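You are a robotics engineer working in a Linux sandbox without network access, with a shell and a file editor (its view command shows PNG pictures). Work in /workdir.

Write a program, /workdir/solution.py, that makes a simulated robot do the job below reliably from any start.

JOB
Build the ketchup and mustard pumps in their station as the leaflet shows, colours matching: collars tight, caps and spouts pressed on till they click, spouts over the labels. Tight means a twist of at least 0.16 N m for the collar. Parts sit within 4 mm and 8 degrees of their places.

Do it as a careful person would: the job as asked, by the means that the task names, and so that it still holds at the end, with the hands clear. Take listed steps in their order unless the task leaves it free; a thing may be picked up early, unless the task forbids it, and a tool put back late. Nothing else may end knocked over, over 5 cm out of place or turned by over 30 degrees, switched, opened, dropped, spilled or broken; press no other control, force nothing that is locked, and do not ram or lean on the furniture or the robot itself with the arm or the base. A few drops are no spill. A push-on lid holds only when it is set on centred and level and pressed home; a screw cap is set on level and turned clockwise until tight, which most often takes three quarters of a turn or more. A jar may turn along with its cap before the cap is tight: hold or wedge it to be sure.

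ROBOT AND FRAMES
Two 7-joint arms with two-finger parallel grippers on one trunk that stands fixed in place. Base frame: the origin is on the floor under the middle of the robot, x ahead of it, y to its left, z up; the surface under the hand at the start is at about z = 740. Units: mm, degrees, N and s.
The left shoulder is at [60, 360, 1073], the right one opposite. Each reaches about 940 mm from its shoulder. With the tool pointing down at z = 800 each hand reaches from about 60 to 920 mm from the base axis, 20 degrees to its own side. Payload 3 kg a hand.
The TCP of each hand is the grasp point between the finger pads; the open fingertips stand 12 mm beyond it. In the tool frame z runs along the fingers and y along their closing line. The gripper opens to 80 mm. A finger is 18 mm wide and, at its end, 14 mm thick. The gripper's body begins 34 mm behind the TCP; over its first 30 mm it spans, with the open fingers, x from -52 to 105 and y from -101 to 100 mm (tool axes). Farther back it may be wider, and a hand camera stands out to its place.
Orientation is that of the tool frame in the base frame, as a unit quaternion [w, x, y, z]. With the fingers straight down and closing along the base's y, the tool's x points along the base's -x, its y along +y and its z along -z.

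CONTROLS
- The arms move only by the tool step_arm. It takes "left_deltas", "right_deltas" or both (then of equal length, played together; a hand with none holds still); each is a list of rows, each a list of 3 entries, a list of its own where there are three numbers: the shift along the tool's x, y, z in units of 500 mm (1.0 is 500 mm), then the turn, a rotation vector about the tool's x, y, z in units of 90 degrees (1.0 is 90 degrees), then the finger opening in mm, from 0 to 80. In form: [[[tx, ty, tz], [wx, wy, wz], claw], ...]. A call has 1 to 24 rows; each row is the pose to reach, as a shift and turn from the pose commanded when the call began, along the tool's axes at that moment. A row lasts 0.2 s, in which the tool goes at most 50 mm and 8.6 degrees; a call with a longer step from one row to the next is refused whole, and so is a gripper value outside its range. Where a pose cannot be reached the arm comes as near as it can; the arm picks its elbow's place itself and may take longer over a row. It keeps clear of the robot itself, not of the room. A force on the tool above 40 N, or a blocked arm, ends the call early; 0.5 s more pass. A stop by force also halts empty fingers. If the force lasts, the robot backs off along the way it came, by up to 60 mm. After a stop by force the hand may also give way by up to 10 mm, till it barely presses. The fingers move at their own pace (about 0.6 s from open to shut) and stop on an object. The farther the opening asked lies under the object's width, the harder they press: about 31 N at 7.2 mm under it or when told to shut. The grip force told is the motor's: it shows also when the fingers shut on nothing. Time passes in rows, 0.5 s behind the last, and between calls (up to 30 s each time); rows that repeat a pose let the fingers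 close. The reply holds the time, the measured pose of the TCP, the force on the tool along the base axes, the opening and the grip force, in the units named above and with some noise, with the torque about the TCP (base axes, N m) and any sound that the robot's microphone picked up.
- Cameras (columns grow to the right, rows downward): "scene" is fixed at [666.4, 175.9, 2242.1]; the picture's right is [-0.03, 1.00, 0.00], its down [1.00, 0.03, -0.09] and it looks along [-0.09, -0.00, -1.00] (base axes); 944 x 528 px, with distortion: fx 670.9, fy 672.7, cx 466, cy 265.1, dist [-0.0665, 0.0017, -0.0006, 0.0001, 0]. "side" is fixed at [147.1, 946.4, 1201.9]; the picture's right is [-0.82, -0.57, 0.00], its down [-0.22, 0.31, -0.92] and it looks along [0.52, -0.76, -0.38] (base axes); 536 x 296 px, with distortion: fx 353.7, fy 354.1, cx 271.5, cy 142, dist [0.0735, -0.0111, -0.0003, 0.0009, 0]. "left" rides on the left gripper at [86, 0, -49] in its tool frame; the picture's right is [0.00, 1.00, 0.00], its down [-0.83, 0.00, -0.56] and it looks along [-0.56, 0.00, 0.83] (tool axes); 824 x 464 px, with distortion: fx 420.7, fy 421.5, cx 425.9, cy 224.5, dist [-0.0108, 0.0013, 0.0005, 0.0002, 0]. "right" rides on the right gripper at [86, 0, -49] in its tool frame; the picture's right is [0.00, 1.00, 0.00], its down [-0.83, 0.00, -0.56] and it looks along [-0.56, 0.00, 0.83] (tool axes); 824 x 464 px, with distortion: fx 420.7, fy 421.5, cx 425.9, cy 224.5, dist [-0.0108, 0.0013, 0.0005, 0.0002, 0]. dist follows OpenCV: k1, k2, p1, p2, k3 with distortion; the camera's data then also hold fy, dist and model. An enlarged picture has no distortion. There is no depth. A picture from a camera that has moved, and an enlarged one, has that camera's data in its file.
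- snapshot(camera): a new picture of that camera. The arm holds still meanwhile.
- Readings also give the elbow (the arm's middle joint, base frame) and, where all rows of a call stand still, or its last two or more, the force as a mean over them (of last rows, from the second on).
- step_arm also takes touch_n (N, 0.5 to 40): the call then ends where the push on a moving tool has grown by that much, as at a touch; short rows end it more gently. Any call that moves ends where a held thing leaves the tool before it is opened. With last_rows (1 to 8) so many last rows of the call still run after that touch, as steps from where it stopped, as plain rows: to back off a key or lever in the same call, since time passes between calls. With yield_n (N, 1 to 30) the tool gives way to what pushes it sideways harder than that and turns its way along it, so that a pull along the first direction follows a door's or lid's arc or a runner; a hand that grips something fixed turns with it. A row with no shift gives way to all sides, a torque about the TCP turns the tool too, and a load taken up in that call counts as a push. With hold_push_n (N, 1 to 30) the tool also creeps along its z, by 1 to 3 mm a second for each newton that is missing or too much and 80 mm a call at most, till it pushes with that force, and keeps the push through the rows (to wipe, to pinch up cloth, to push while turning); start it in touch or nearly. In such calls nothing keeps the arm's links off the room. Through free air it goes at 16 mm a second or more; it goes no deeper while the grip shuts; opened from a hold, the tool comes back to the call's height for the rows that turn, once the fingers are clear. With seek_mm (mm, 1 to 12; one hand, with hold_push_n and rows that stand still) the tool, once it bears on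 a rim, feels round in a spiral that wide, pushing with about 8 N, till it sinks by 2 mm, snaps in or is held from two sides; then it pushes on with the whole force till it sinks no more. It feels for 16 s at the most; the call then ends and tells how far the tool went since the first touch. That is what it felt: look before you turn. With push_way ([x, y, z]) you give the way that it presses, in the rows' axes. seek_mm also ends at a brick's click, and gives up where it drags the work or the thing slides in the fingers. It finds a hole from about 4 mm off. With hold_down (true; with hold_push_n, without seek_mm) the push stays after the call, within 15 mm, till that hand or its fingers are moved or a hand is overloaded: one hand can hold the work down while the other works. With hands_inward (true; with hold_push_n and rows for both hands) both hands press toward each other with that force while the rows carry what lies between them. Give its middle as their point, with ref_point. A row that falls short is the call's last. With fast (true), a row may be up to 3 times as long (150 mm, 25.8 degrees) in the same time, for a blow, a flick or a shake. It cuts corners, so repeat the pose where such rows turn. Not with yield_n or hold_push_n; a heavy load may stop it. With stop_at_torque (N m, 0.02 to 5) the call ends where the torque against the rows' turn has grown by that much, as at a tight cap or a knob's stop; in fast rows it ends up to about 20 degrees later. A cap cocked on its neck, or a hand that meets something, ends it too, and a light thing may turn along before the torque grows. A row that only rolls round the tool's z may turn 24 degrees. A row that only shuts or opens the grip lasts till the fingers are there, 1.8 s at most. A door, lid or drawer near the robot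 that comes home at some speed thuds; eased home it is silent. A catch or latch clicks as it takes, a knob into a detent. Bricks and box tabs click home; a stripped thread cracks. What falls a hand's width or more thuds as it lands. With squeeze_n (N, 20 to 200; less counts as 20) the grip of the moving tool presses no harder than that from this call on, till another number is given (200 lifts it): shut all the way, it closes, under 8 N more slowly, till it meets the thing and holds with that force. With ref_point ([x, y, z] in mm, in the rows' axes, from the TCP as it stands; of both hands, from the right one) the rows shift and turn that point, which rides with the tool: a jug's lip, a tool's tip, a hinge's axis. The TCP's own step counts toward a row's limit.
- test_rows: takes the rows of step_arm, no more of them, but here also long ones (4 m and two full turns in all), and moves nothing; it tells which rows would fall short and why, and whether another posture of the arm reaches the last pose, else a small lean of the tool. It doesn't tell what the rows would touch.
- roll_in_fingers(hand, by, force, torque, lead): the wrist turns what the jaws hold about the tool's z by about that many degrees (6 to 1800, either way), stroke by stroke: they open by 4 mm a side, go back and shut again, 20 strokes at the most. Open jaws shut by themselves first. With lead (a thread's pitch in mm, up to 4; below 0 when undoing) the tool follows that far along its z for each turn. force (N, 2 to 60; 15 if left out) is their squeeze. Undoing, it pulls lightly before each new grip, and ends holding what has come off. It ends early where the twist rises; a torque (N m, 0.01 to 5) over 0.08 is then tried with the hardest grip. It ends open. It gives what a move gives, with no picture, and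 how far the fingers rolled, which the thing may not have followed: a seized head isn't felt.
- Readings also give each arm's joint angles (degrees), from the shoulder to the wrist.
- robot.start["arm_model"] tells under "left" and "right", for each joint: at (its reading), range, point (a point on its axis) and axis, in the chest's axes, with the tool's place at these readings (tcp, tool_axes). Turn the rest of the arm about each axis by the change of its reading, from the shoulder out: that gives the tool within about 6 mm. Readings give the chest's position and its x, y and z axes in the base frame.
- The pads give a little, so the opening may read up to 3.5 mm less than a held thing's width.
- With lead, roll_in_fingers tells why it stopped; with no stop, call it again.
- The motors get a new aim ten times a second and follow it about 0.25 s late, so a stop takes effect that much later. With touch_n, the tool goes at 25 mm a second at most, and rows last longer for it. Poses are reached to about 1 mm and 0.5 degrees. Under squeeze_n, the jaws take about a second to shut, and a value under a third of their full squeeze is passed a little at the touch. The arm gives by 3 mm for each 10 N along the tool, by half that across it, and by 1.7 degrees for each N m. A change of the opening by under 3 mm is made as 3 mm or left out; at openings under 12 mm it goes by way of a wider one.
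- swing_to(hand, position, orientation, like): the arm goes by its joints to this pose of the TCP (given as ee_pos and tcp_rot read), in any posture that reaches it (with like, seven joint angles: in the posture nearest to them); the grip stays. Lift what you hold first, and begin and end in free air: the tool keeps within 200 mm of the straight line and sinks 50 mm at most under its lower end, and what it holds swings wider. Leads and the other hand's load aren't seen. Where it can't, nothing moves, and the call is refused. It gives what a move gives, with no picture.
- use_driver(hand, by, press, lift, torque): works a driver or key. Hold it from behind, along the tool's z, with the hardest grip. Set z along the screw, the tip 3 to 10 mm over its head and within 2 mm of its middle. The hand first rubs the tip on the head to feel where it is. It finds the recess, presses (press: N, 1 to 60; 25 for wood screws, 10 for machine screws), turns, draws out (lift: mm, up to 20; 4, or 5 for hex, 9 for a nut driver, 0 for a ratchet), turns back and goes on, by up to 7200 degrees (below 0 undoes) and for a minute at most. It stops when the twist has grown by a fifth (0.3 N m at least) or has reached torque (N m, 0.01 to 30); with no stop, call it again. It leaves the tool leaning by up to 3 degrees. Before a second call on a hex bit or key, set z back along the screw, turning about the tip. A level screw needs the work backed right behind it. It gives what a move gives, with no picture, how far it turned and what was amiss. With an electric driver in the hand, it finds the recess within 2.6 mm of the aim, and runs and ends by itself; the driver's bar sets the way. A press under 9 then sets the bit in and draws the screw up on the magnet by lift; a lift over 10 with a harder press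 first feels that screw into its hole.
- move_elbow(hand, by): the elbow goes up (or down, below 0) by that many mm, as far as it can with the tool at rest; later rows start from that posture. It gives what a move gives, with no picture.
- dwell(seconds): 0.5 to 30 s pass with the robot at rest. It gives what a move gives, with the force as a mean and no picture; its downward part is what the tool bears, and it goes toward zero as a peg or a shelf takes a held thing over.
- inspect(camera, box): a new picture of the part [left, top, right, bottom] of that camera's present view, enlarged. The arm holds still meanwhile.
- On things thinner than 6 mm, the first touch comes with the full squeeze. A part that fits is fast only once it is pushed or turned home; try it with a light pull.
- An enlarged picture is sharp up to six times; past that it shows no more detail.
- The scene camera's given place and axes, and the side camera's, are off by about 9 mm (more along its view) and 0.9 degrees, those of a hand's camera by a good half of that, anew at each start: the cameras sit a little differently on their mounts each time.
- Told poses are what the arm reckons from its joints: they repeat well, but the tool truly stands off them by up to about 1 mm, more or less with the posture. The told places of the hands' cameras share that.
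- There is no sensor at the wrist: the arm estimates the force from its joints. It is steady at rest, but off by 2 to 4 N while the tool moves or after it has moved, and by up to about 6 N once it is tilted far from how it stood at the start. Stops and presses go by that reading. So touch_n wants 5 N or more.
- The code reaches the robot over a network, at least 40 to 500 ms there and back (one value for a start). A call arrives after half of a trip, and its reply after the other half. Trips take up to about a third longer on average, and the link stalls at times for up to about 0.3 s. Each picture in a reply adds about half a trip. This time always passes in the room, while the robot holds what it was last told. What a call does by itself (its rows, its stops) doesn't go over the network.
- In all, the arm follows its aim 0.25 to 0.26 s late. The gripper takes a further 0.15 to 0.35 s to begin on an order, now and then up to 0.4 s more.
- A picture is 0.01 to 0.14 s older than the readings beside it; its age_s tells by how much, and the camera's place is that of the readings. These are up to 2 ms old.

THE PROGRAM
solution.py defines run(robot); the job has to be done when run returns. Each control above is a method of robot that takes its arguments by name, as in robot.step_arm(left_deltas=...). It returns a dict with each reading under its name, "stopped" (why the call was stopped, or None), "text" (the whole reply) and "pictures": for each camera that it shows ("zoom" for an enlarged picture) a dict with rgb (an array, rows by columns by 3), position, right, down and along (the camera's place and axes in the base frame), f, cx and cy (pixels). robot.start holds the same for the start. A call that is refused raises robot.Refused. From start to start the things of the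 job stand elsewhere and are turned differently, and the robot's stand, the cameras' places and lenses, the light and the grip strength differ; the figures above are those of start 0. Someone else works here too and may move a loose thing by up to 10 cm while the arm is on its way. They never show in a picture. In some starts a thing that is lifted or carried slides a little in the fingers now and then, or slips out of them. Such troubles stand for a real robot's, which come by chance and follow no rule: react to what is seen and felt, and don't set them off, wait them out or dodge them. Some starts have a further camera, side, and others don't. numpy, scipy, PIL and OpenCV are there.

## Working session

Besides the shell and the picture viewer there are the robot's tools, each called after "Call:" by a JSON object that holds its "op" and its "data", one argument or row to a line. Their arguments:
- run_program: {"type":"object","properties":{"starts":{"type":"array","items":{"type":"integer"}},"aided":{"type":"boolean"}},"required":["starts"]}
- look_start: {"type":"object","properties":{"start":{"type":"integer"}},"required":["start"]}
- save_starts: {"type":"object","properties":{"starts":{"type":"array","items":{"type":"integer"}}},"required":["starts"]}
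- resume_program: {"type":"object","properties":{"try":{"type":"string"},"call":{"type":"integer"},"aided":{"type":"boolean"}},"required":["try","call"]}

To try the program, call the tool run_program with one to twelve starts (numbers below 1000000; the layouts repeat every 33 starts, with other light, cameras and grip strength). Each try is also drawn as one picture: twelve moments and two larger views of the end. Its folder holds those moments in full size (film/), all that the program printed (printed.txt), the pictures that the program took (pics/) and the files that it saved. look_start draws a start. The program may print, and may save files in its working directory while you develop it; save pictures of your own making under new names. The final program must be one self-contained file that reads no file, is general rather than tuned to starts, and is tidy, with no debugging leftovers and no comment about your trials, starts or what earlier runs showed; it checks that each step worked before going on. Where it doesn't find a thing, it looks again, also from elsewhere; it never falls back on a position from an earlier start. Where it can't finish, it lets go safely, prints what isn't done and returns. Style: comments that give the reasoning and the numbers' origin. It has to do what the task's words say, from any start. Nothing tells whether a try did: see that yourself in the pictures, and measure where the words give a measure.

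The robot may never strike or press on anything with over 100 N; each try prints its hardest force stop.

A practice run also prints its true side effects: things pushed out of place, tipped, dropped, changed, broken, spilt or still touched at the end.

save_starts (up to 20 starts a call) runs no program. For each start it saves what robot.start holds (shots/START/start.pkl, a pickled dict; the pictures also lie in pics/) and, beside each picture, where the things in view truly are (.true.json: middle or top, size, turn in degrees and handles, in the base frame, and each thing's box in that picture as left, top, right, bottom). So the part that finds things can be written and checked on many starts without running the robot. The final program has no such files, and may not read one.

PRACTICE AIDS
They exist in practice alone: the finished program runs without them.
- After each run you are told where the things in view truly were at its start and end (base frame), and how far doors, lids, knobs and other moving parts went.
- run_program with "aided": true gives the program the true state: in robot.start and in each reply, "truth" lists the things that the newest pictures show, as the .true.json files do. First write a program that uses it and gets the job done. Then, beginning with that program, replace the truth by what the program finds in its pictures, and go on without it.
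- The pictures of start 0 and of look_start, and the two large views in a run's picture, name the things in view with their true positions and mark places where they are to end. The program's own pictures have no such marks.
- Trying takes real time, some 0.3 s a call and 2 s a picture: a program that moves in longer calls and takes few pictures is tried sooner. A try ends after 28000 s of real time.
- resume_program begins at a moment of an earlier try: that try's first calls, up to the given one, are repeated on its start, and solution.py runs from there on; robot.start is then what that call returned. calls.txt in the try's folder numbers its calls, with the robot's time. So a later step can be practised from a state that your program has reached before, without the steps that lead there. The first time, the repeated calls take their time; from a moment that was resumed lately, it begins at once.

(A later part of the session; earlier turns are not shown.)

```bash
cd /workdir; cat src/k_planning.py
```

```text
# ----------------------------------------------------------------------------------------------
# Planning: by which hand and grasp a part is taken, handed over and put in.
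# Costs have no unit: 1 is a clear drawback, such as a lean of 55 degrees.
# ----------------------------------------------------------------------------------------------

HAND_OVER_COST = 6


class Plan(SimpleNamespace):
    """The outcome of a search."""


def cheapest(trials):
    """Best-first search. A trial is a first cost and a generator, which yields a further cost after each of
    its ever dearer checks (infinite if that fails), and last its plan. Each check passed earns a head start,
    so that the search doesn't weigh all that is nearly as good."""
    heap = [(cost, k, cost, trial) for k, (cost, trial) in enumerate(trials) if cost < np.inf]
    heapq.heapify(heap)
    while heap:
        rank, k, cost, trial = heapq.heappop(heap)
        outcome = next(trial)
        if isinstance(outcome, Plan):
            outcome.cost = cost
            return outcome
        if outcome < np.inf:
            heapq.heappush(heap, (rank + outcome - 0.06, k, cost + outcome, trial))
    return None


def crowding(solid, poses, opening, least=0.8):
    """The cost of a hand's poses that come within 5 mm of the solid; infinite under the least room."""
    room = 5
    for T in poses:
        room = min(room, clearance(solid, T, opening))
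        if room < least:
            return np.inf
    return 2 * (1 - room / 5) ** 2


def lean_of(T):
    return np.degrees(np.arccos(np.clip(-T[..., 2, 2], -1, 1)))


def awkwardness(arm, T, failures):
    """The costs of tool poses that lean, turn the camera from the robot, lie far over or have failed before."""
    cost = (lean_of(T) / 55) ** 2 + 0.05 * (1 + T[..., 0, 0]) + np.maximum(0, 50 - arm.outward * T[..., 1, 3]) / 400
    for failed in failures:
        cost = cost + 2 * (np.abs(T - failed) / [0.6, 0.6, 0.6, 30] < 1).all((-1, -2))
    return np.where(arm.chain.overreach(T) < 0, cost, np.inf)


class Grasp:
    """A tool pose in a part's frame. On a round part, the grasps of a family differ only by their azimuth."""

    def __init__(self, kind, grip, tool, cost=0.0, family=None):
        self.kind, self.grip, self.width, self.tool, self.cost, self.family = kind, grip, grip.width, tool, cost, family or self

    @cached_property
    def fit_cost(self):
        """Whether the hand comes in and shuts without touching the part elsewhere."""
        if self.family is not self:
            return self.family.fit_cost
        if clearance(self.kind.solid, self.tool, self.width + 3) < 0.3:
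            return np.inf
        return crowding(self.kind.solid, (back(self.tool, mm) for mm in (0, 15, 35)), self.width + TAKING) / 2


def grasp_across(kind, grip, azimuth, lean, height, x, z):
    """The grasp across a round place that has its axis' point of that height at (x, z) on the pads."""
    tool = leaning((0, 0, height), azimuth, lean) @ shift(-x, 0, -z)
    # The pads span 8 mm to either side, and from 7 mm behind the TCP to 10 mm beyond it. A long line of
    # contact through their middle holds best, and near the part's middle.
    x, _, z = apply(inverse(tool), np.arange(grip.low, grip.high + 0.1)[:, None] * Z).T
    touching = np.sum((np.abs(x) <= 8) & (z >= -7) & (z <= 10))
    lever = np.linalg.norm(apply(grip.frame, height * Z) - kind.middle)
    return Grasp(kind, grip, grip.frame @ tool, max(0, 1 - touching / 15) + np.hypot(x, z / 2).min() / 12 + lever / 150)


@lru_cache(None)
def grasps(kind):
    """An even choice of the kind's grasps, and their tool poses as one array."""
    found = []
    for grip in kind.grips:
        turns = [grip.frame @ turn(Z, azimuth) @ inverse(grip.frame) for azimuth in range(15, 360, 15)]
        for height in np.linspace(grip.low + 2.5, grip.high - 2.5, int(np.sqrt(grip.high - grip.low - 4))):
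            for lean in range(-60, 61, 6) if kind is BALL else range(-180, 180, 15):
                for x, z in (0, 0), (0, 4), (0, 7.5), (-5.5, 7.5), (5.5, 7.5):
                    first = grasp_across(kind, grip, 0, lean, height, x, z)
                    found += [first] + [Grasp(kind, grip, T @ first.tool, first.cost, first if kind.round else None) for T in turns]
    return found, np.array([grasp.tool for grasp in found])


def way_in(T):
    """Poses on the way to a grasp and away from it with the part."""
    return [*(back(T, mm) for mm in (15, 35, NEAR)), *(up(P, mm) for mm in (25, 55, 90, 130) for P in (T, back(T, NEAR)))]


def roomiest_grasps(cell, part):
    """Grasps between those of the even choice that leave the hand the most room."""
    def shortage(numbers, grip, arm):
        grasp = grasp_across(kind, grip, *numbers)
        T, opening = part.pose @ grasp.tool, grasp.width + TAKING
        room = min(clearance(solid, P, opening, (3,)) for P in (T, back(T, 30), up(T, 40)))
        links = arm.link_room(postures, solid).max() if room > -10 and len(postures := arm.chain.postures(T)) else -20
        return (max(0, 1 - finger_room(solid, T, opening)) + max(0, 1 - clearance(kind.solid, grasp.tool, opening, (3,))) - room
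                + max(0, arm.chain.overreach(T) + 2) + max(0, LINK_ROOM - links) / 4)

    kind, solid, found = part.kind, cell.solid(part), []
    arms = [arm for arm in cell.arms if arm.chain.overreach(part.pose @ grasps(kind)[1]).min() < 10]
    for arm, grip in product(arms, kind.grips):
        bounds = [(-180, 180), (-180, 180), (grip.low + 2.5, grip.high - 2.499), (-6, 6), (0, 8)]
        best = differential_evolution(shortage, bounds, args=(grip, arm), popsize=12, maxiter=50, tol=0, polish=False, seed=len(part.letdowns))
        found += [grasp_across(kind, grip, *numbers) for numbers in best.population]
    return found, np.reshape([grasp.tool for grasp in found], (-1, 4, 4))


def picking(cell, part, onward_costs=lambda arm, grasp: cycle([0]), among=None):
    """The hand and grasp for a part where it lies. Among other surroundings than the present ones, only an easy grasp counts."""
    def trial(arm, grasp, T, least, onward):
        opening = grasp.width + TAKING
        # The ground's height is well known: it is enough to miss it.
        yield np.inf if clearance(solid, T, opening) < least else crowding(solid, [up(T, 4)], opening, least) + grasp.fit_cost
        yield np.inf if clearance(solid, T, grasp.width) < least or finger_room(solid, T, opening) < -1.5 else next(onward)
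        yield crowding(solid, way_in(T), opening, least)
        cost, posture = arm.reach(ways := [arm.way_out(T, back(T, NEAR)), arm.way_out(T)], solid, LINK_ROOM if least > 0 else -4)
        yield cost
        yield next(onward)
        yield Plan(arm=arm, grasp=grasp, gate=ways[0][-1], posture=posture, least=least)

    def trials(choice, tools, least):
        # Most grasps fail plainly, with the hand from below or a fingertip in the table.
        tools = part.pose @ tools
        tips = tools[:, 2, 3] + 12 * tools[:, 2, 2] - 9 * np.abs(tools[:, 2, 0]) - 23 * np.abs(tools[:, 2, 1])
        possible = np.flatnonzero((lean_of(tools) < 80) & (tips > TABLE + least))
        for arm in cell.arms:
            for k, cost in zip(possible, awkwardness(arm, tools[possible], part.failures)):
                if cost < np.inf:
                    onward = onward_costs(arm, choice[k])
                    yield cost + choice[k].cost + next(onward), trial(arm, choice[k], tools[k], least, onward)

    solid = among or cell.solid(part)
    plan = cheapest(trials(*grasps(part.kind), 0.8))
    # In a tight corner the spare room round the hand's body and the links is given up: the hand comes in by touch,
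    # and may stop 1.5 mm short.
    return plan if plan or among else cheapest(trials(*roomiest_grasps(cell, part), -3.5))


class Planner:
    """Plans how a step's part gets into its place from a hand on one of these grips, with the things as they stand now."""

    def __init__(self, cell, step, grips):
        self.cell, self.part, self.step, self.kind, self.grips = cell, step.part, step, step.kind, grips
        self.solid, self.goal, self.placings = cell.solid(step.part), step.frame(cell, step.release), {}

    def upright(self, tool):
        """The grasp as it counts for putting the part in: a spring goes in with the longer end down."""
        return turn(X, 180) @ tool if self.kind is SPRING and tool[2, 3] < 0 else tool

    def choices(self, grasp):
        """The tool poses, in the frame of the part's place, that come to the same for the part."""
        tools = [self.upright(grasp.tool)]
        if self.kind is BALL:
            tools = [leaning((0, 0, 0), 0, lean) @ shift(-inverse(grasp.tool)[:3, 3]) for lean in (0, -15, 15, -30, 30)]
        return np.concatenate([pose(spin(Z, np.radians(range(0, 360, 15) if self.kind.round else [0]))) @ tool for tool in tools])

    def least_placing_cost(self, grasp):
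        if grasp.grip not in self.grips:
            return HAND_OVER_COST
        return 0 if self.kind is BALL else min((lean_of(self.upright(grasp.tool)) / 55) ** 2, HAND_OVER_COST)

    def placing(self, arm, grasp):
        """How this hand can put the part in, if it can: the tool's pose in the place's frame, and the way there."""
        def trial(tool):
            T, opening, fall = self.goal @ tool, grasp.width + LETTING, self.step.entry + HOVER - self.step.release
            yield crowding(self.solid, [T], opening)
            yield crowding(self.solid, [*(up(T, mm) for mm in np.arange(15, fall + 30, 20)), *(back(T, mm) for mm in (15, 40, 80))], opening)
            ways = [arm.way_out(T, up(T, fall), back(up(T, fall), STAND_OFF)), arm.way_out(T, back(T, NEAR))]
            cost, posture = arm.reach(ways, self.solid)
            yield cost
            yield Plan(tool=tool, gate=ways[0][-1], posture=posture)

        if (arm, grasp.family) not in self.placings:
            tools = self.choices(grasp)
            # A hand from below would have to reach through the station.
            costs = np.where(self.least_placing_cost(grasp) < 3.3, awkwardness(arm, self.goal @ tools, self.part.failures), np.inf)
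            self.placings[arm, grasp.family] = cheapest(zip(costs, map(trial, tools)))
        return self.placings[arm, grasp.family]

    def onward_costs(self, arm, grasp):
        """What it takes to put the part in from this grasp: a low estimate, and then two ever dearer corrections."""
        yield self.least_placing_cost(grasp)
        placing = self.placing(arm, grasp)
        yield min(placing.cost if placing else np.inf, HAND_OVER_COST) - self.least_placing_cost(grasp)
        yield 0 if placing or self.meeting(arm, grasp) else HAND_OVER_COST

    @cached_property
    def placeable(self):
        """The grasps with which the hand has room at the part's place."""
        @lru_cache(None)
        def has_room(family):
            return any(clearance(self.solid, self.goal @ tool, family.width + LETTING) > 0.8 for tool in self.choices(family)[::2]) and family.fit_cost < np.inf

        return [grasp for grasp in grasps(self.kind)[0] if self.least_placing_cost(grasp) < 1 and has_room(grasp.family)]

    def meeting(self, giver, held, relay=False):
        """A grasp with which the other hand can take the part over and put it in, and where it does so. In a relay
        it takes a body by the barrel, to hand it back in a better grasp."""
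        def trial(grasp):
            yield crowding(hand, [grasp.tool], grasp.width - 1)
            yield crowding(hand, (back(grasp.tool, mm) for mm in (0, 15, 35, 70)), grasp.width + TAKING)
            yield grasp.fit_cost
            yield crowding((HAND + fingers(grasp.width)).at(grasp.tool), (back(held.tool, mm) for mm in (15, 35, 70)), held.width + LETTING)
            onward = self.meeting(giver.other, grasp) if relay else self.placing(giver.other, grasp)
            yield onward.cost if onward else np.inf
            place = self.meeting_place(giver, held, grasp)
            yield 0 if place else np.inf
            yield Plan(**vars(place), grasp=grasp)

        hand = (HAND + fingers(held.width) + fingers(held.width + LETTING)).at(held.tool)
        choice = self.placeable if not relay else [grasp_across(BODY, BODY.grips[1], azimuth, lean, -38, 0, 0)
                                                   for azimuth, lean in product(range(0, 360, 30), (-105, -90, 90, 105))]
        # The wrists are too thick to meet at less than 70 degrees.
        return cheapest((grasp.cost, trial(grasp)) for grasp in choice if grasp.tool[:3, 2] @ held.tool[:3, 2] < 0.34)

    def meeting_place(self, giver, held, grasp):
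        """A pose of the part in which both hands come from their own sides, and from above or behind."""
        def trial(T):
            given, taken = T @ held.tool, T @ grasp.tool
            yield crowding(self.solid, [up(given, -30), up(taken, -30)], 80)
            cost, giving = giver.reach([[given, given], [given, back(given, FAR)]], self.solid)
            yield cost
            cost, taking = giver.other.reach([[taken, back(taken, FAR)]], self.solid)
            yield cost
            yield Plan(pose=T, giving=giving, taking=taking)

        across = unit(grasp.tool[:3, 2] - held.tool[:3, 2]) * giver.outward
        ahead = unit(grasp.tool[:3, 2] + held.tool[:3, 2] + 0.01 * held.tool[:3, 0])
        frame = pose(Rotation.from_matrix(np.array([np.cross(across, ahead), across, ahead]).T).as_matrix(), held.tool[:3, 3])
        return cheapest((abs(pitch - 150) / 100 + abs(yaw) / 60 + abs(roll) / 60,
                         trial(shift(620, 0, CRUISE) @ turn(Z, yaw) @ turn(X, roll) @ turn(Y, pitch) @ inverse(frame)))
                        for pitch, yaw, roll in product((90, 120, 150, 180), (0, -30, 30), (0, -25, 25)))


def planner_for(cell, step):
    """Held by its tube, a spout tips easily between the pads: its later grips are for an outlet that is out of the first one's reach."""
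    for grip in SPOUT.grips if step.kind is SPOUT else []:
        planner = Planner(cell, step, [grip])
        if any(planner.placing(arm, grasp) for grasp in planner.placeable for arm in cell.arms):
            return planner
    return Planner(cell, step, step.kind.grips)


def setting_down(cell, part):
    """An upright tool pose in which the held part rests on the table or a rack's plate, clear of all else and of the
    pumps to come; best where it stays in easy reach, and the other hand can take it in the same way."""
    def trial(T):
        below, toppled = apply(T, skin) * [1, 1, 0], apply(T, fallen) * [1, 1, 0]
        # A part may roll on for a little way.
        edge = cell.edge_room(np.vstack([below, toppled]))
        yield (max(0, 80 - edge) / 25) ** 2 if edge > 35 else np.inf
        floor = RACK_TOP if solid.distances(below + (TABLE + 4) * Z).max() < 0 else TABLE
        T, rooms = up(T, floor), [things[floor].distances(points + (floor + 2) * Z, 60).min() for points in (below, toppled)]
        yield sum(4 * (1 - room / 60) ** 2 for room in rooms) + max(0, toppled[:, 0].max() - 820) / 10 if rooms[0] > 5 else np.inf
        yield crowding(solid, [up(T, mm) for mm in (6, 40, 80)], part.grip.width + LETTING) + awkwardness(arm, T, part.failures)
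        cost, posture = arm.reach(ways := [arm.way_out(T)], solid)
        yield cost
        yield min(3, *(arm.other.reach([arm.other.way_out(T @ turn(Z, half))], solid)[0] for half in (0, 180)))
        yield Plan(tool=T, gate=ways[0][-1], posture=posture)

    arm, skin = part.holder, apply(part.place, part.kind.skin)
    # What is let go on a point topples towards its middle, and then reaches as far as it was high.
    foot = skin[skin[:, 2].argmax()]
    fallen = skin + (foot[2] - skin[:, 2:]) * unit((apply(part.place, part.kind.middle) - foot) * [1, 1, 0])
    solid = cell.solid(part) + PUMPS.at(cell.station) + cell.reserved
    things = {floor: solid.only(solid.high[:, 2] > floor + 1) for floor in (TABLE, RACK_TOP)}
    return cheapest((np.hypot(x - 570, y + 50 * arm.outward) / 250 + abs(azimuth) / 500, trial(leaning((x, y, max(foot[2], 12)), azimuth, 0)))
                    for x, y, azimuth in product(np.arange(cell.low[0] + 80, 850, 30), np.arange(cell.low[1] + 90, cell.high[1] - 90, 30), range(-135, 181, 45)))


def pushing(cell, part):
    """A level push with the fingertips that gets a part out of a corner, to where a hand can take it."""
    def stroke(arm, T, way, length):
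        # From amid the part, the fingers go back till they are clear of it.
        rooms = np.array([finger_room(own, shift(-mm * way) @ T, PUSHING) for mm in range(0, 120, 3)])
        yield 0 if rooms.min() < -2.5 else np.inf
        T = shift(-3 * (1 + np.flatnonzero(rooms < 3)[-1]) * way) @ T
        end = shift((length + 4) * way) @ T
        yield crowding(solid + own, [T, *way_in(T)[:3]], PUSHING) + awkwardness(arm, T, part.failures)
        # A rack slides at less force than the hand can feel: the fingers keep well clear.
        yield crowding(solid, [*between(T, end, 10, 10), *way_in(T), *way_in(end)], PUSHING, 2.5)
        cost, posture = arm.reach(ways := [arm.way_out(T, back(T, NEAR)), arm.way_out(T, end, back(end, NEAR))], solid)
        yield cost
        yield Plan(arm=arm, tool=T, end=end, gate=ways[0][-1], posture=posture)

    def trial(way, length):
        swept = np.vstack([skin + 3 * Z + mm * way for mm in range(10, length + 1, 5)])
        # The part may slide along a wall.
        yield 0 if solid.distances(swept).min() > -2 and cell.edge_room(skin + length * way) > 40 else np.inf
        # The fingertips pass low over the ground, or over a rack's plate.
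        tools = [leaning((0, 0, 0), heading(way) + azimuth, lean) @ shift(0, 0, -12) for azimuth, lean in product(range(0, 360, 30), range(-45, 46, 15))]
        tools = [shift(*part.middle[:2], skin[:, 2].min() + height - apply(T, finger_skin(PUSHING))[:, 2].min()) @ T for T in tools for height in (4, 8, 13)]
        plan = cheapest(((lean_of(T) / 55) ** 2, stroke(arm, T, way, length)) for T in tools for arm in cell.arms)
        yield plan.cost if plan else np.inf
        pushed = copy(part)
        pushed.pose = shift(length * way) @ part.pose
        # Where one push isn't enough, it should get the part far from all that is tall.
        taking = picking(cell, pushed, among=solid)
        yield taking.cost if taking else 9 - tall.far_distances(skin + length * way, 60).mean() / 15
        yield plan

    solid, own, skin = cell.solid(part), part.kind.solid.at(part.pose), apply(part.pose, part.kind.skin)
    tall = solid.only(solid.high[:, 2] > RACK_TOP + 1)
    return cheapest((length / 100, trial(turn(Z, angle)[:3, 0], length)) for angle, length in product(range(0, 360, 10), (30, 60, 100)))
```

```bash
cd /workdir; cat src/l_handling.py src/n_job.py src/j_steps.py
```

```text
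# ----------------------------------------------------------------------------------------------
# Taking a part, handing it over and putting it in.
# ----------------------------------------------------------------------------------------------

# Push fits take up to 30 N; the force stop is at 40 N.
PRESS = 30


def measure_held(part, view):
    """Refits a part that may have slid or turned between the pads, with the holder's view and the other hand's.
    A spring's outline is too blurred for that."""
    if part.shade != "steel":
        own = part.holder.look()
        # Held by the pads' very ends, a part may swing a long way round their closing line.
        fits = [fit(part.kind, part.shade, own.tool @ turn(Y, swing, 5 * Z) @ part.place, [view, own],
                    leeway((3, 0.5, 3), (2, 10, 4), own.tool), (10, 6, 3, 2)) for swing in range(-80, 81, 20)]
        T, share = max(fits, key=lambda found: found[1] - apart(found[0], part.pose)[1] / 400)
        log("held", part, round(share, 2), "change", (apply(T, part.kind.middle) - part.middle) @ own.tool[:3, :3], np.degrees(rotation_vector(T @ inverse(part.pose))) @ own.tool[:3, :3], "before", truth(part.kind, part.pose, own.tool), "after", truth(part.kind, T, own.tool))
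        if share > 0.45:
            part.pose = T


def measure_spin(body):
    """A body may turn about its neck between the pads, and its square lip has to meet the well to 2 degrees."""
    T, share = fit(BODY, body.shade, body.pose, [body.holder.look()], leeway((5, 5, 1), (1.5, 1.5, 20), body.pose), (20, 14, 8, 5, 3, 2))
    log("spin", round(share, 2), np.degrees(rotation_vector(inverse(body.pose) @ T)), truth(BODY, body.pose))
    if share > 0.45:
        body.pose = body.pose @ turn(Z, heading((inverse(body.pose) @ T)[:, 0]), BARREL[:3, 3])


def take(arm, part, grasp, least=0.8):
    """Comes in on the part, looking at it on the way, and shuts the fingers on it."""
    cell, arm.opening = arm.cell, grasp.width + TAKING
    arm.descend(back(part.pose @ grasp.tool, NEAR))
    if part.holder:
        measure_held(part, arm.look())
    elif part.built:
        cell.measure_pump(part.shade, arm.look())
    else:
        cell.confirm(part, arm.look())
    T = part.pose @ grasp.tool
    if apart(arm.tool, T)[1] > 15 or crowding(cell.solid(part) + arm.other.solid(), [T, *way_in(T)[:2]], arm.opening, least - 2) == np.inf:
        raise Setback(f"the {part} lies otherwise than it seemed from afar")
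    arm.feel_way(T)
    if apart(arm.tool, T)[0] < 3:
        arm.set_fingers(0)
    if arm.opening or not -3.5 < arm.gap - grasp.width < 2:
        part.failures.append(T)
        part.fumbles += 1
        if part.holder is None:
            cell.doubt(part)
        raise Setback(f"the {arm.side} hand got no hold of the {part}")
    # The pads have centred the part; along them it is where it was.
    offset = (inverse(arm.tool) @ T)[:3, 3] * [1, 0, 1]
    part.holder, part.place, part.grip = arm, shift(offset) @ inverse(grasp.tool), grasp.grip
    part.built, part.fumbles = False, 0


def pick(cell, part, plan):
    if plan is None:
        cell.doubt(part)
        raise Setback(f"no hand gets at the {part}")
    log("PICK", part, plan.arm.side, "cost", round(plan.cost, 1), "lean", round(lean_of(part.pose @ plan.grasp.tool)), "rel", round(lean_of(plan.grasp.tool)), plan.grasp.tool[:3, 3], plan.grasp.width, plan.least)
    plan.arm.swing(plan.gate, plan.posture)
    take(plan.arm, part, plan.grasp, plan.least)


def push(cell, part, plan):
    arm = plan.arm
    log("PUSH", part, arm.side, "cost", round(plan.cost, 1), "lean", round(lean_of(plan.tool)), plan.tool[:3, 3], plan.end[:3, 3])
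    part.failures.append(plan.tool)
    arm.swing(plan.gate, plan.posture)
    arm.opening = PUSHING
    arm.descend(back(plan.tool, NEAR))
    arm.feel_way(plan.tool)
    part.lose()
    if apart(arm.tool, plan.tool)[0] < 3:
        arm.feel_way(plan.end)
    arm.let_go()


def fetch(cell, step):
    """Takes the step's part. One that is out of the fingers' reach at a second look, or has twice escaped them, is pushed."""
    part, step.dropped = step.part, False
    plan = picking(cell, part, planner_for(cell, step).onward_costs)
    if not part.built and part.letdowns_here() > bool(plan) and (stroke := pushing(cell, part)):
        push(cell, part, stroke)
        raise Setback(f"the {part} had to be pushed out of a corner")
    pick(cell, part, plan)


def hand_over(part, plan):
    giver, taker = part.holder, part.holder.other
    log("HANDOVER", part, "rel", round(lean_of(plan.grasp.tool)), plan.grasp.tool[:3, 3])
    taker.park()
    giver.swing(plan.pose @ inverse(part.place), plan.giving)
    taker.swing(back(part.pose @ plan.grasp.tool, FAR), plan.taking, beside_other=True)
    take(taker, part, plan.grasp)
    giver.let_go(FAR)
    giver.park()


def set_down(cell, part):
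    """Lays a held part on a free patch of the table that both hands reach, and finds out how it lies there."""
    arm, plan = part.holder, setting_down(cell, part)
    if plan is None:
        raise Setback(f"there is no room to lay the {part} down")
    log("SETDOWN", part, plan.tool[:3, 3], round(plan.cost, 1))
    # Should the part have to be laid down again, it will be elsewhere.
    part.failures.append(plan.tool)
    arm.swing(plan.gate, plan.posture)
    # The part may have swung down between the pads.
    arm.descend(up(plan.tool, 50))
    arm.feel_way(up(plan.tool, -5))
    part.lose()
    arm.let_go()
    cell.search(part)


def carry_over(cell, step, placing):
    """Brings the held part over its place, and measures the pump or the held body on the way."""
    def at(height):
        return step.frame(cell, height) @ inverse(part.place)

    part, arm = step.part, step.part.holder
    # The part looks the same in the pose that the plan has chosen for it.
    part.place = inverse(placing.tool)
    arm.swing(placing.gate, placing.posture)
    arm.descend(back(at(step.entry + HOVER), STAND_OFF))
    if part.kind is BODY:
        measure_spin(part)
    else:
        cell.measure_pump(step.colour, arm.look())
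    log("carried", part, truth(part.kind, part.pose, arm.tool))
    # The part may have slid down in the fingers: the last 10 mm go by touch.
    arm.move(at(step.entry + HOVER), at(step.entry + 10))


def insert(cell, step):
    """Lowers the held part by touch, presses it home if it is a push fit, and lets it go."""
    def excess():
        return part.pose[2, 3] - step.frame(cell, step.release)[2, 3]

    part, arm, cell.sounds = step.part, step.part.holder, ""
    # A part that the hand takes all the way to its seat is to be felt there.
    beyond = 8 * (step.release == step.seat)
    arm.feel_way(step.frame(cell, step.release - beyond) @ inverse(part.place))
    log("excess", round(excess(), 1))
    if excess() > 3:
        arm.press(10, seek_mm=4 + 2 * part.fumbles)
        log("excess after seek", round(excess(), 1))
    # A part that has slid in the fingers is deeper than it seems; well past its entry it is guided anyway.
    if excess() > np.clip(step.entry - step.release - 4, 3, 10) or beyond and excess() < -5.5:
        part.failures.append(step.frame(cell, step.release) @ inverse(part.place))
        part.fumbles += 1
        cell.station_in_doubt = part.kind is BODY
        raise Setback(f"the {part} didn't go in")
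    step.settle(cell)
    # A spout can't be swivelled once it has clicked: it is let go and looked at first.
    finish(cell, step, arm, press=part.kind is CAP)


def finish(cell, step, arm, press):
    """Lets the part go. A body has then to show level in its well, and a spout on its outlet; a ball has to
    thud into the barrel, or glint in the outlet. The others have been felt to go in."""
    part, there = step.part, True
    if press:
        arm.press(PRESS)
    for sound in re.findall("snap|click|pop", cell.sounds):
        part.clicked = sound != "pop"
    arm.let_go()
    log("PLACED", part, cell.sounds, arm.look() and "", truth(part.kind, part.pose))
    if part.kind is BODY:
        there = cell.refit_pump(step.colour, arm.look())
    elif part.kind is SPOUT:
        # Till it is pressed on, it sags under its tube's weight.
        weights = leeway(1, (1 if press else 6, 0.7, 15), part.pose)
        part.pose, share = fit(SPOUT, part.shade, part.pose, [arm.look()], weights, (14, 10, 6, 3, 2), cell.solid(part))
        log("spout", round(share, 2), np.degrees(rotation_vector(inverse(step.frame(cell, step.seat)) @ part.pose)), truth(SPOUT, part.pose))
        there = share > 0.4
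    elif part.kind is BALL:
        there = "thud" in cell.sounds if step.axis is BARREL else sum(glints(cell.view_down(arm, part.middle), part.middle, Solid())) > 0.5
    if not there:
        part.lose()
        raise Setback(f"the {part} doesn't show in its place")


def choose_part(cell, step):
    """A part in the hand comes first, then one that has just been lost, then one that has given the least trouble.
    Of equal parts, each pump gets those on its own side."""
    def rank(part):
        aside = np.inf if part.pose is None else part.pose[1, 3] * (-1 if step.colour == "red" else 1)
        return part.holder is None, part.last_seen is None, part.pose is None, len(part.letdowns), aside

    return min((part for part in cell.parts if part.kind is step.kind and part.shade in (step.colour, "steel") and not part.built), key=rank)


def recover(cell, step):
    """Finds the step's part again. What went missing right over its place, and is nowhere else, has dropped in."""
    part = step.part
    if part.last_seen is not None and np.linalg.norm(part.last_seen[:2] - step.frame(cell, 0)[:2, 3]) < 40:
        step.dropped = part.kind is not BODY
    cell.search(part)
    if part.pose is None and step.dropped:
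        step.settle(cell)
    elif part.pose is None:
        raise Setback(f"the {part} is nowhere to be seen")


def put_in(cell, step):
    """Gets a part for the step, from wherever it is now, into its place."""
    while step.part is None or not step.part.built:
        part = step.part = step.part if step.dropped else choose_part(cell, step)
        if part.pose is None:
            recover(cell, step)
        elif part.holder is None:
            fetch(cell, step)
        else:
            planner, held = planner_for(cell, step), Grasp(part.kind, part.grip, inverse(part.place))
            if part.fumbles < 2 and (placing := planner.placing(part.holder, held)):
                carry_over(cell, step, placing)
                insert(cell, step)
            # A body's neck has no room for two hands.
            elif part.fumbles < 2 and (meeting := planner.meeting(part.holder, held, relay=part.grip is BODY.grips[0])):
                hand_over(part, meeting)
            else:
                set_down(cell, part)
                raise Setback(f"the {part} has to be taken anew")


def press_home(cell, step):
    """Takes hold of a spout that rests on its outlet, or a cap that hasn't clicked, sets it straight and presses it.
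    Of the 8 degrees that are allowed, the pump's play in its well and the picture's error take up 2.5."""
    def amiss():
        return not part.clicked or apart(part.pose, step.frame(cell, step.seat))[1] > 5.5

    part = step.part
    if amiss():
        fetch(cell, step)
        arm, T = part.holder, step.frame(cell, step.seat + 1) @ inverse(part.place)
        step.settle(cell)
        arm.move(T)
        finish(cell, step, arm, press=True)
    if amiss():
        raise Setback(f"the {part} " + ("doesn't point over its label" if part.clicked else "didn't click"))
# ----------------------------------------------------------------------------------------------
# The job.
# ----------------------------------------------------------------------------------------------

TRIES = 10


def withdraw(cell):
    """After a setback both hands get clear of the work; one that holds a part keeps it."""
    for arm in cell.arms:
        room = (cell.solid() + arm.other.hand()).distances(arm.tool[None, :3, 3], 50)[0]
        if arm.load is None and (arm.opening == 0 or room < 50):
            with suppress(Setback):
                arm.let_go(80)
    for arm in cell.arms:
        with suppress(Setback):
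            arm.rise()


def persevere(cell, name, action, *arguments):
    """Takes an action up again after each setback. Tells whether it is done."""
    for _ in range(TRIES):
        try:
            if cell.station_in_doubt:
                cell.search_station()
            action(cell, *arguments)
            return True
        except Setback as setback:
            print(f"{name}: {setback}")
            withdraw(cell)
    return False


def carry_out(cell, step, hemmed):
    clear_away(cell, hemmed, step.part)
    put_in(cell, step)
    if step.kind is COLLAR:
        screw_down(cell, step)
    elif step.kind in (CAP, SPOUT):
        press_home(cell, step)


def run(robot):
    cell, steps = Cell(robot), leaflet_steps()
    # What three tours don't show is sought again when its turn comes.
    for _ in range(3):
        if cell.station is None or any(part.pose is None for part in cell.parts):
            cell.survey(cell.tour())
    if cell.station is not None:
        hemmed, detour = clearing_plan(cell)
        if detour:
            persevere(cell, "making room", clear_behind_station, detour)
        while steps and persevere(cell, steps[0].name, carry_out, steps[0], hemmed):
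            steps.pop(0)
    for arm in cell.arms:
        with suppress(Setback):
            if arm.load:
                set_down(cell, arm.load)
        with suppress(Setback):
            arm.park()
    print("Not done: " + ", ".join(step.name for step in steps) if steps else "Both pumps are built.")
# ----------------------------------------------------------------------------------------------
# The leaflet's steps.
# ----------------------------------------------------------------------------------------------

# A part waits this far above its entry, and the hand this far back from there, while it looks at the pump.
HOVER, STAND_OFF = 20, 40
# The plunger's rod ends this high above the plate.
ROD_TOP = 67


class Step:
    """A kind's place on one pump. Heights are those of the part's origin above the plate's top.

    entry: where it would strike if it were off centre; release: where the hand lets go; seat: where it ends.
    """

    def __init__(self, colour, name, kind, axis, entry, release, seat):
        self.colour, self.name, self.kind, self.axis = colour, f"{colour} pump's {name}", kind, axis
        self.entry, self.release, self.seat = entry, release, seat
        # The part in work, whether it went missing right over its place, and how far it has been screwed.
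        self.part, self.dropped, self.turned = None, False, 0

    def frame(self, cell, height):
        """The part's pose on its way in, at that height."""
        body = cell.part(BODY, self.colour)
        return (body.pose if body.built else cell.station @ shift(WELLS[self.colour], 0, 5)) @ self.axis @ shift(0, 0, height)

    def settle(self, cell):
        self.part.holder, self.part.place, self.part.built = None, self.frame(cell, self.seat), True


def leaflet_steps():
    # The fingertips reach up to 8 mm past a ball's middle; a spring is guided once 30 mm of it are in the barrel.
    steps = [("body", BODY, AXIS, 85, 0, 0),
             ("barrel ball", BALL, BARREL, NECK + 10, NECK + 10, -77),
             ("spring", SPRING, BARREL, NECK + 35, NECK + 5, -43),
             ("plunger", PLUNGER, BARREL, NECK, -8, -8),
             ("collar", COLLAR, BARREL, ROD_TOP, 16, 12),
             ("cap", CAP, BARREL, ROD_TOP, 55, 55),
             ("outlet ball", BALL, OUTLET, NECK + 10, NECK + 10, 7),
             ("spout", SPOUT, OUTLET, NECK, 3.5, 3.5)]
    return [Step(colour, *step) for step in steps for colour in COLOURS]
```

```bash
cd /workdir; cat src/j_cell.py src/m_screwing.py src/m_tidying.py
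```

```text
# ----------------------------------------------------------------------------------------------
# The work cell: what is where, and the looks that find it out.
# ----------------------------------------------------------------------------------------------

# Tool poses for the left arm's survey (x, y, z, azimuth, lean, roll); the right arm's are their mirror images.
# The first three show the leaflet, whose print serves the calibration. The others were chosen so that each
# spot of the table is seen from several sides, past the racks and the station.
SURVEY = [(690, 60, 1100, 0, -45, -45), (690, 60, 1100, 0, -30, 0), (690, 60, 1100, 0, -45, 45),
          (650, 110, 1050, 90, 0, 0), (450, 150, 1050, 0, 0, 0), (450, 350, 1050, 0, -15, 0), (450, 440, 1130, 0, 0, 0),
          (590, 440, 1050, -45, 0, 0), (660, 150, 1050, -90, -15, 0), (800, 440, 1090, -135, 0, 0),
          (800, 440, 1050, -180, 15, 0), (800, 150, 1130, -180, 15, 0), (660, 150, 1130, -180, 30, 0)]
# No hand gets down to the table farther ahead than this.
FARTHEST = 965


def aimed(place, azimuth, lean):
    """The leaning tool pose, at the height for swings, whose camera looks at the place."""
    camera = leaning((0, 0, CRUISE), azimuth, lean) @ CAMERA
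    seen = camera[:3, 3] + camera[:3, 2] * (place[2] - camera[2, 3]) / camera[2, 2]
    return leaning(place - seen + CRUISE * Z, azimuth, lean)


class Part:
    def __init__(self, kind, shade):
        self.kind, self.shade, self.built, self.clicked = kind, shade, False, False
        # The place is the pose in the holder's tool frame, or in the base frame; None while the part is missing.
        self.place = self.holder = self.grip = self.last_seen = None
        # What went wrong so far: tool poses, places where the part wasn't to be had, and mishaps in its present hold.
        self.failures, self.letdowns, self.fumbles = [], [], 0
        # The tries that are left for getting it out of a tight corner.
        self.to_clear = 0

    def __str__(self):
        return f"{self.shade} {self.kind.name}"

    @property
    def pose(self):
        return self.place if self.holder is None else self.holder.tool @ self.place

    @pose.setter
    def pose(self, T):
        self.place = T if self.holder is None else inverse(self.holder.tool) @ T

    @property
    def middle(self):
        return apply(self.pose, self.kind.middle)

    def letdowns_here(self):
        return sum(np.linalg.norm(place - self.middle) < 8 for place in self.letdowns)

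    def lose(self):
        self.place, self.holder, self.last_seen = None, None, self.middle
        self.built, self.clicked, self.fumbles = False, False, 0


class Cell:
    def __init__(self, robot):
        self.robot, self.reading, self.sounds = robot, robot.start, ""
        self.arms = [Arm(self, side) for side in ("left", "right")]
        self.parts = [Part(kind, colour) for kind in (BODY, SPOUT, PLUNGER, COLLAR, CAP) for colour in COLOURS]
        self.parts += [Part(kind, "steel") for kind in [SPRING] * 2 + [BALL] * 4]
        self.room, self.station, self.station_in_doubt = Solid(box((0, 2000), (-2000, 2000), (0, TABLE))), None, False
        self.tour_offsets = cycle([(0, 25, 0), (-50, -30, 0), (30, 60, 30)])
        # The corners of the part of the table that the hands reach, and the room that is kept free for the station.
        self.low, self.high, self.reserved = None, None, Solid()

    def part(self, kind, colour):
        return next(part for part in self.parts if part.kind is kind and part.shade == colour)

    def edge_room(self, points):
        """How far the points keep from the table's near edge and from its sides."""
        return min((points[:, :2] - self.low).min(), (self.high[1] - points[:, 1]).min())

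    def without_station(self, *without):
        return sum((part.kind.solid.at(part.pose, part.shade) for part in self.parts if part.pose is not None and part not in without), self.room)

    def solid(self, *without):
        """All that is known, but for the given parts."""
        return self.without_station(*without) + (Solid() if self.station is None else STATION.at(self.station))

    def move_built(self, motion, pump=None):
        """Moves what is built in at that pump's place, or else the station with all in it."""
        for part in self.parts:
            if part.built and (pump is None or np.linalg.norm(part.pose[:2, 3] - pump[:2]) < 60):
                part.pose = motion @ part.pose
        if pump is None:
            self.station = motion @ self.station

    def views_from(self, arm, poses):
        views = []
        for T in poses:
            with suppress(Setback):
                arm.swing(T)
                views.append(arm.look())
        return views

    def tour(self):
        """Views of the whole table; each tour takes them from slightly other places."""
        offset = next(self.tour_offsets)
        return [view for arm in self.arms for view in self.views_from(
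            arm, [leaning(np.add([x, arm.outward * y, z], offset), arm.outward * azimuth, lean) @ turn(Z, arm.outward * roll)
                  for x, y, z, azimuth, lean, roll in SURVEY])]

    def survey(self, views):
        """Calibrates with the views of a tour, and finds all things in them."""
        calibrate(self.arms, views)
        self.low, self.high, self.room = find_furniture(views, (350, -850), (1250, 900))
        self.high[0] = min(self.high[0], FARTHEST)
        self.station = find_station(views, self.low, self.high)
        if self.station is not None:
            self.identify(views, self.low, self.high)

    def identify(self, views, low, high):
        """Seeks the missing parts between these corners. Large kinds come first: they hide the small ones."""
        grid = Grid((*(low - 40), TABLE + 2), (*high, TABLE + (180 if any(part.built for part in self.parts) else 140)), 4)
        for kinds in [BODY], [SPOUT, PLUNGER, COLLAR, CAP], [SPRING], [BALL]:
            for shade in *COLOURS, "steel":
                missing = [part for part in self.parts if part.pose is None and part.kind in kinds and part.shade == shade]
                if missing:
                    # The foot of a spring that was overlooked may have passed for a ball.
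                    balls = [part for part in self.parts if part.kind is BALL]
                    finds = (find_balls(len(missing), views, low, high, self.solid()) if BALL in kinds else
                             find_parts([part.kind for part in missing], shade, views, grid, self.solid(*balls)))
                    for kind, T, share in finds:
                        # A round part is spun till its x is level: so is then a grasp of azimuth 0 or 90.
                        T = T @ turn(Z, heading(T[2]) + 90) if kind.round else T
                        next(part for part in missing if part.kind is kind and part.pose is None).pose = rested(kind, T, 8)
                        log("found", shade, kind.name, T[:3, 3], T[:3, 2] * 100, round(share, 2), truth(kind, T))

    def doubt(self, part):
        """Takes a part off the map. A place that disappoints again and again holds something else."""
        part.letdowns.append(part.middle)
        if part.letdowns_here() == 4:
            self.room += part.kind.solid.at(part.pose)
        part.lose()

    def confirm(self, part, view):
        """Checks in a close view that a part is still there, and corrects its place. One view can't tell the
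        distance, least of all to a spring's blurred outline; what counts is the place between the fingers.
        Where the view tells nothing, the fingers will."""
        kind, known, doubt = part.kind, self.solid(part), 0.15 if part.kind is SPRING else 0.7
        points = outline(view, kind.shown.at(part.pose), 2)[0]
        if not len(points) or telling(view, points, part.shade, known).mean() < (0.9 if kind is BALL else 0.4):
            log("confirm", part, "hidden", truth(kind, part.pose, view.tool))
            return
        if kind is BALL:
            T, share = fit_ball(part.middle, [view], known, 6)
            T = shift(0.7 * (T[:3, 3] - part.middle)) @ part.pose
        else:
            T, share = fit(kind, part.shade, part.pose, [view], leeway((doubt, 2, doubt), 2 * doubt, view.tool), (6, 3, 2), known)
        log("confirm", part, T[:3, 3], round(share, 2), "moved", (apply(T, kind.middle) - part.middle) @ view.tool[:3, :3], truth(kind, T, view.tool))
        if share > (0.3 if part.shade == "steel" else 0.42):
            part.pose = up(T, (part.middle - apply(T, kind.middle))[2])
        # If other views have found the part here again, they are right.
        elif not part.letdowns_here():
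            self.doubt(part)
            raise Setback(f"the {part} isn't where it was")

    def refit_pump(self, colour, view):
        """Refits a pump's plate, which is level and at a known height. Tells whether it shows."""
        body = self.part(BODY, colour)
        T, share = fit(BODY, colour, body.pose, [view], leeway((10, 10, 0.4), (0.1, 0.1, 5)), (10, 6, 3, 2), self.solid(body))
        log("pump", colour, T[:3, 3], round(share, 2), "moved", T[:3, 3] - body.pose[:3, 3], round(apart(T, body.pose)[1], 1), truth(BODY, T))
        self.station_in_doubt = share < 0.5
        # A pump has some play in its well; beyond that it is the station that has moved.
        if not self.station_in_doubt:
            self.move_built(T @ inverse(body.pose), None if max(apart(T, body.pose)) > 2 else body.pose[:3, 3])
        return not self.station_in_doubt

    def measure_pump(self, colour, view):
        if not self.refit_pump(colour, view):
            raise Setback(f"the {colour} pump isn't where it was")

    def views_round(self, place):
        """Views of a place from all sides that the nearest empty hand can get to."""
        arm = min(self.arms, key=lambda arm: (arm.load is not None, -arm.outward * place[1]))
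        poses = []
        for azimuth in np.arange(75, -226, -60) * arm.outward:
            options = [aimed([*place[:2], TABLE], azimuth, lean) for lean in (0, 15, 30, 45, -15)]
            poses += [T for T in options if arm.postures(T, self.solid())][:1]
        return self.views_from(arm, poses)

    def view_down(self, arm, place):
        """A view from straight above a place: the camera looks 34 degrees aside of the fingers."""
        options = sorted((aimed(place, azimuth, 30) for azimuth in range(0, 360, 30)), key=lambda T: apart(T, arm.tool)[1])
        return self.views_from(arm, islice((T for T in options if arm.postures(T, self.solid())), 1))

    def surroundings(self, place, reach):
        """Views round a place and then of the whole table, each with the corners of what they show."""
        if place is not None:
            place = np.clip(place[:2], self.low, self.high)
            yield self.views_round(place), np.maximum(place - reach, self.low), np.minimum(place + reach, self.high)
        yield self.tour(), self.low, self.high

    def search(self, part):
        """Looks for a missing part, first round the place where it was last."""
        place, part.last_seen = part.last_seen, None
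        for views, low, high in self.surroundings(place, 200):
            self.identify(views, low, high)
            if part.pose is not None:
                break

    def search_station(self):
        for views, low, high in self.surroundings(self.station[:3, 3], 280):
            T = find_station(views, low, high, 0.12)
            if T is not None:
                # The labels may not show in these views, and nobody turns the station round.
                T = min(T, T @ turn(Z, 180), key=lambda T: apart(T, self.station)[1])
                log("station", T[:3, 3], "moved", apart(T, self.station))
                self.move_built(T @ inverse(self.station))
                self.station_in_doubt = False
                return
        raise Setback("the station is nowhere to be seen")
# ----------------------------------------------------------------------------------------------
# Screwing a collar down. The plunger's rod would meet the palm of an upright hand, so the hand
# leans and goes round the rod on a cone, stroke by stroke.
# ----------------------------------------------------------------------------------------------

# The thread takes the collar down by 3 mm a turn, from its seat to this height above the plate: that makes 960 degrees,
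# and up to a turn more passes before it catches.
PITCH, TIGHT, THREAD = 3, 4, 960
# Well above both the 0.16 N m that are asked for and the reading's scatter of 0.2 N m, and under the
# 0.5 N m at which the pads of a weak grip slip.
TORQUE = 0.4


def plan_strokes(cell, step):
    """The hand, its grasp at the start of a stroke, and the stroke's length in degrees."""
    @lru_cache(None)
    def cost_at(grasp, azimuth):
        return crowding(solid, [tight @ turn(Z, azimuth) @ grasp.tool], opening)

    def trial(arm, grasp, first, length):
        azimuths = range(first, first - length - 1, -10)
        yield max(cost_at(grasp, azimuth % 360) for azimuth in azimuths)
        arc = [tight @ turn(Z, azimuth) @ grasp.tool for azimuth in azimuths]
        yield awkwardness(arm, np.array(arc), step.part.failures).max() / 2
        yield crowding(solid, [back(arc[0], mm) for mm in (15, 40, 80)], opening)
        cost, posture = arm.reach(ways := [arm.way_out(arc[0], back(arc[0], NEAR)), arc], solid)
        yield cost
        yield Plan(arm=arm, tool=turn(Z, first) @ grasp.tool, length=length, gate=ways[0][-1], posture=posture)

    solid, tight, opening = cell.solid(step.part), step.frame(cell, TIGHT), COLLAR.grips[0].width + LETTING
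    # The collar's axis runs through the pads' middle line: from their corners, the grip would work its way off.
    choice = [grasp_across(COLLAR, COLLAR.grips[0], 0, lean, height, 0, z)
              for lean, height, z in product((35, 40, 45, 55, -40, -45, -55), (9, 12, 15, 18), (0, 3, 6))]
    return cheapest((3 * grasp.cost + 120 / length + (lean_of(grasp.tool) / 55) ** 2 / 2, trial(arm, grasp, first, length))
                    for arm, grasp, first, length in product(cell.arms, choice, range(0, 360, 10), (120, 100, 80, 60, 40)))


def screw_down(cell, step):
    """Turns the collar clockwise till three strokes in a row end at the torque. Long past the thread's end it is
    tight even without that: the pads have then been slipping round it."""
    def at(degrees):
        return step.frame(cell, max(TIGHT, step.seat + 1 - PITCH * (step.turned + degrees) / 360)) @ turn(Z, -degrees) @ plan.tool

    def arc(first, last, per_row):
        return [at(degrees) for degrees in np.linspace(first, last, min(int(abs(last - first) / per_row) + 2, 25))[1:]]

    plan = plan_strokes(cell, step)
    if plan is None:
        raise Setback("no hand can go round the collar")
    log("SCREW", plan.arm.side, plan.length, "lean", round(lean_of(plan.tool)), plan.tool[:3, 3], round(plan.cost, 1))
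    arm, width, stops = plan.arm, COLLAR.grips[0].width, 0
    arm.swing(plan.gate, plan.posture)
    arm.opening = width + LETTING
    arm.descend(back(at(0), NEAR))
    cell.measure_pump(step.colour, arm.look())
    # Should the strokes go wrong, the next plan will keep away from these.
    step.part.failures.append(at(0))
    arm.feel_way(at(0))
    if apart(arm.tool, at(0))[0] > 3:
        raise Setback("the hand doesn't get round the collar")
    # The grip draws the tool aside of the commanded pose; rows that counted from there would wander off, stroke by stroke.
    commanded = arm.tool
    while stops < 3 and step.turned < 2.5 * THREAD:
        arm.set_fingers(0)
        if abs(arm.gap - width + 1) > 3:
            raise Setback("the fingers got no hold of the collar")
        # A stop takes a quarter of a second: near the thread's end the hand turns slowly, or the station would turn along.
        start, stroke = arm.tool, arc(0, plan.length, 7 if step.turned + plan.length < THREAD else 3)
        stopped = arm.play(stroke, commanded, stop_at_torque=TORQUE)
        done, commanded = apart(start, arm.tool)[1], arm.tool if stopped else stroke[-1]
        stops = (stops + 1 if done < 25 else 1) if stopped else 0
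        step.turned += done
        log("turned", round(done), round(step.turned), stops)
        arm.set_fingers(width + LETTING)
        arm.play(rows_through(commanded, *arc(done, 0, 7)), commanded)
        commanded = at(0)
    arm.let_go()
    if step.turned < 0.9 * THREAD:
        raise Setback("the collar doesn't run down its thread")
    step.part.pose = step.frame(cell, TIGHT)
    log("SCREWED", arm.look() and "", truth(COLLAR, step.part.pose))
# ----------------------------------------------------------------------------------------------
# Making room. A part that lies in a tight corner is laid on a free patch before the pumps grow in the way.
# ----------------------------------------------------------------------------------------------

# The wall between the station's wells is this thick.
PARTITION = 32


def costs_in_turn(cell):
    """For each small part, the cost of an easy grasp when its turn has come."""
    places, costs = [part.place for part in cell.parts], {}
    for step in leaflet_steps():
        step.part = choose_part(cell, step)
        if step.kind is not BODY and step.part.pose is not None:
            plan = picking(cell, step.part, among=cell.solid(step.part))
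            costs[step.part] = plan.cost if plan else np.inf
        step.settle(cell)
    for part, place in zip(cell.parts, places):
        part.place, part.built = place, False
    return costs


def blockers(cell, part):
    """The nearest small loose part without which a hand could get at this one, if there is any."""
    loose = [other for other in cell.parts if other is not part and other.kind is not BODY and other.pose is not None]
    loose.sort(key=lambda other: np.linalg.norm(other.middle - part.middle))
    return list(islice((other for other in loose[:3] if picking(cell, part, among=cell.solid(part, other))), 1))


def station_detour(cell, stuck, hemmed):
    """If the station blocks a stuck part: a place a little nearer to the robot where it doesn't, the parts that
    can then be had with ease, and the parts in its way."""
    def easy_cost(part, station, without):
        plan = picking(cell, part, among=cell.without_station(*without) + station)
        return plan.cost if plan else 10

    def trial(T):
        swept = np.vstack([apply(P, skin) for P in between(home, T, 10, 10)])
        yield 0 if furniture.distances(swept).min() > least else np.inf
        in_way = [part for part in cell.parts if part.pose is not None and part.kind.solid.at(part.pose).distances(swept).min() < 8]
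        yield sum(5 if part.kind is BODY else 1 for part in in_way)
        yield from (easy_cost(part, STATION.at(T), hemmed + in_way) for part in behind)
        yield Plan(home=home, aside=T, behind=behind, in_way=in_way)

    home, skin, furniture = cell.station, STATION.skin(10), cell.room.only(cell.room.high[:, 2] > TABLE)
    behind = [part for part in hemmed if stuck and easy_cost(part, Solid(), hemmed) < 10 == easy_cost(part, STATION.at(home), hemmed)]
    # The station may stand close by a rack to begin with.
    least = min(4, furniture.distances(apply(home, skin)).min() - 0.5)
    shifts = product((-30, -50, -70), range(-60, 61, 20)) if set(behind) & set(stuck) else []
    return cheapest((np.hypot(x, y) / 60, trial(shift(x, y, 0) @ home)) for x, y in shifts)


def clearing_plan(cell):
    """The parts to be laid elsewhere, in their order, and the station's detour if it needs one. A part is stuck if
    the hand would brush something on its way to it."""
    hemmed, stuck = [], []
    for part, later in costs_in_turn(cell).items():
        if later > 3:
            now = plan.cost if (plan := picking(cell, part)) else np.inf
            log("hemmed", part, part.middle, round(later, 1), round(now, 1))
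            if now > 7:
                first = blockers(cell, part)
                hemmed, stuck = [*first, *hemmed, part], stuck + [part] * (not first)
            elif later > now + 1:
                hemmed.append(part)
    if detour := station_detour(cell, stuck, hemmed):
        log("detour", detour.aside[:3, 3] - detour.home[:3, 3], round(detour.cost, 1), *detour.in_way)
        hemmed, cell.reserved = detour.in_way + hemmed, STATION.at(detour.home) + STATION.at(detour.aside)
    for part in hemmed:
        part.to_clear = 3
    return hemmed, detour


def clear_away(cell, hemmed, in_work=None):
    """Lays the hemmed-in parts on free patches, as far as they can be got at. What a setback has left of that, in
    a hand or astray, comes first."""
    for part in cell.parts:
        if part is not in_work and part.holder:
            set_down(cell, part)
        elif part is not in_work and part.pose is None and part.last_seen is not None:
            cell.search(part)
    for part in hemmed:
        if part.to_clear and part is not in_work and not part.built and part.pose is not None and (plan := picking(cell, part)):
            part.to_clear -= 1
            pick(cell, part, plan)
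            part.to_clear = 0
            set_down(cell, part)


def move_station(cell, goal):
    """Carries the empty station there by its partition, just clear of the table, and finds it again."""
    def trial(arm, T):
        yield awkwardness(arm, T, []) + crowding(solid, [T, *way_in(T)], opening)
        cost, posture = arm.reach(ways := [arm.way_out(T), [T, motion @ T]], solid)
        yield cost
        yield Plan(arm=arm, tool=T, gate=ways[0][-1], posture=posture)

    if apart(cell.station, goal)[0] < 3:
        return
    solid, motion, opening = cell.solid(), goal @ inverse(cell.station), PARTITION + 2 * TAKING
    plan = cheapest((0, trial(arm, cell.station @ leaning((0, 0, -10), azimuth, lean)))
                    for arm, azimuth, lean in product(cell.arms, (90, -90), (0, 10, -10)))
    if plan is None:
        raise Setback("no hand gets at the station")
    arm, T, cell.station_in_doubt = plan.arm, plan.tool, True
    arm.swing(plan.gate, plan.posture)
    arm.opening = opening
    arm.descend(up(T, 30))
    arm.feel_way(T)
    arm.set_fingers(0)
    if abs(arm.gap - PARTITION + 1) > 3:
        raise Setback("the fingers got no hold of the station")
    # The arm gives by 3 mm for each 10 N that it bears.
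    arm.play([P for A, B in pairwise([T, up(T, 10), up(motion @ T, 10), motion @ T]) for P in between(A, B, 5, 5)])
    arm.let_go()
    cell.station = goal
    cell.search_station()
    if apart(cell.station, goal)[0] > 4:
        raise Setback("the station isn't where it should be")


def clear_behind_station(cell, detour):
    """Moves the station aside, lays the parts that it blocked elsewhere, and puts it back."""
    if any(part.to_clear for part in detour.behind):
        clear_away(cell, detour.in_way)
        move_station(cell, detour.aside)
    # The parts may block each other.
    clear_away(cell, 2 * detour.behind)
    move_station(cell, detour.home)
```

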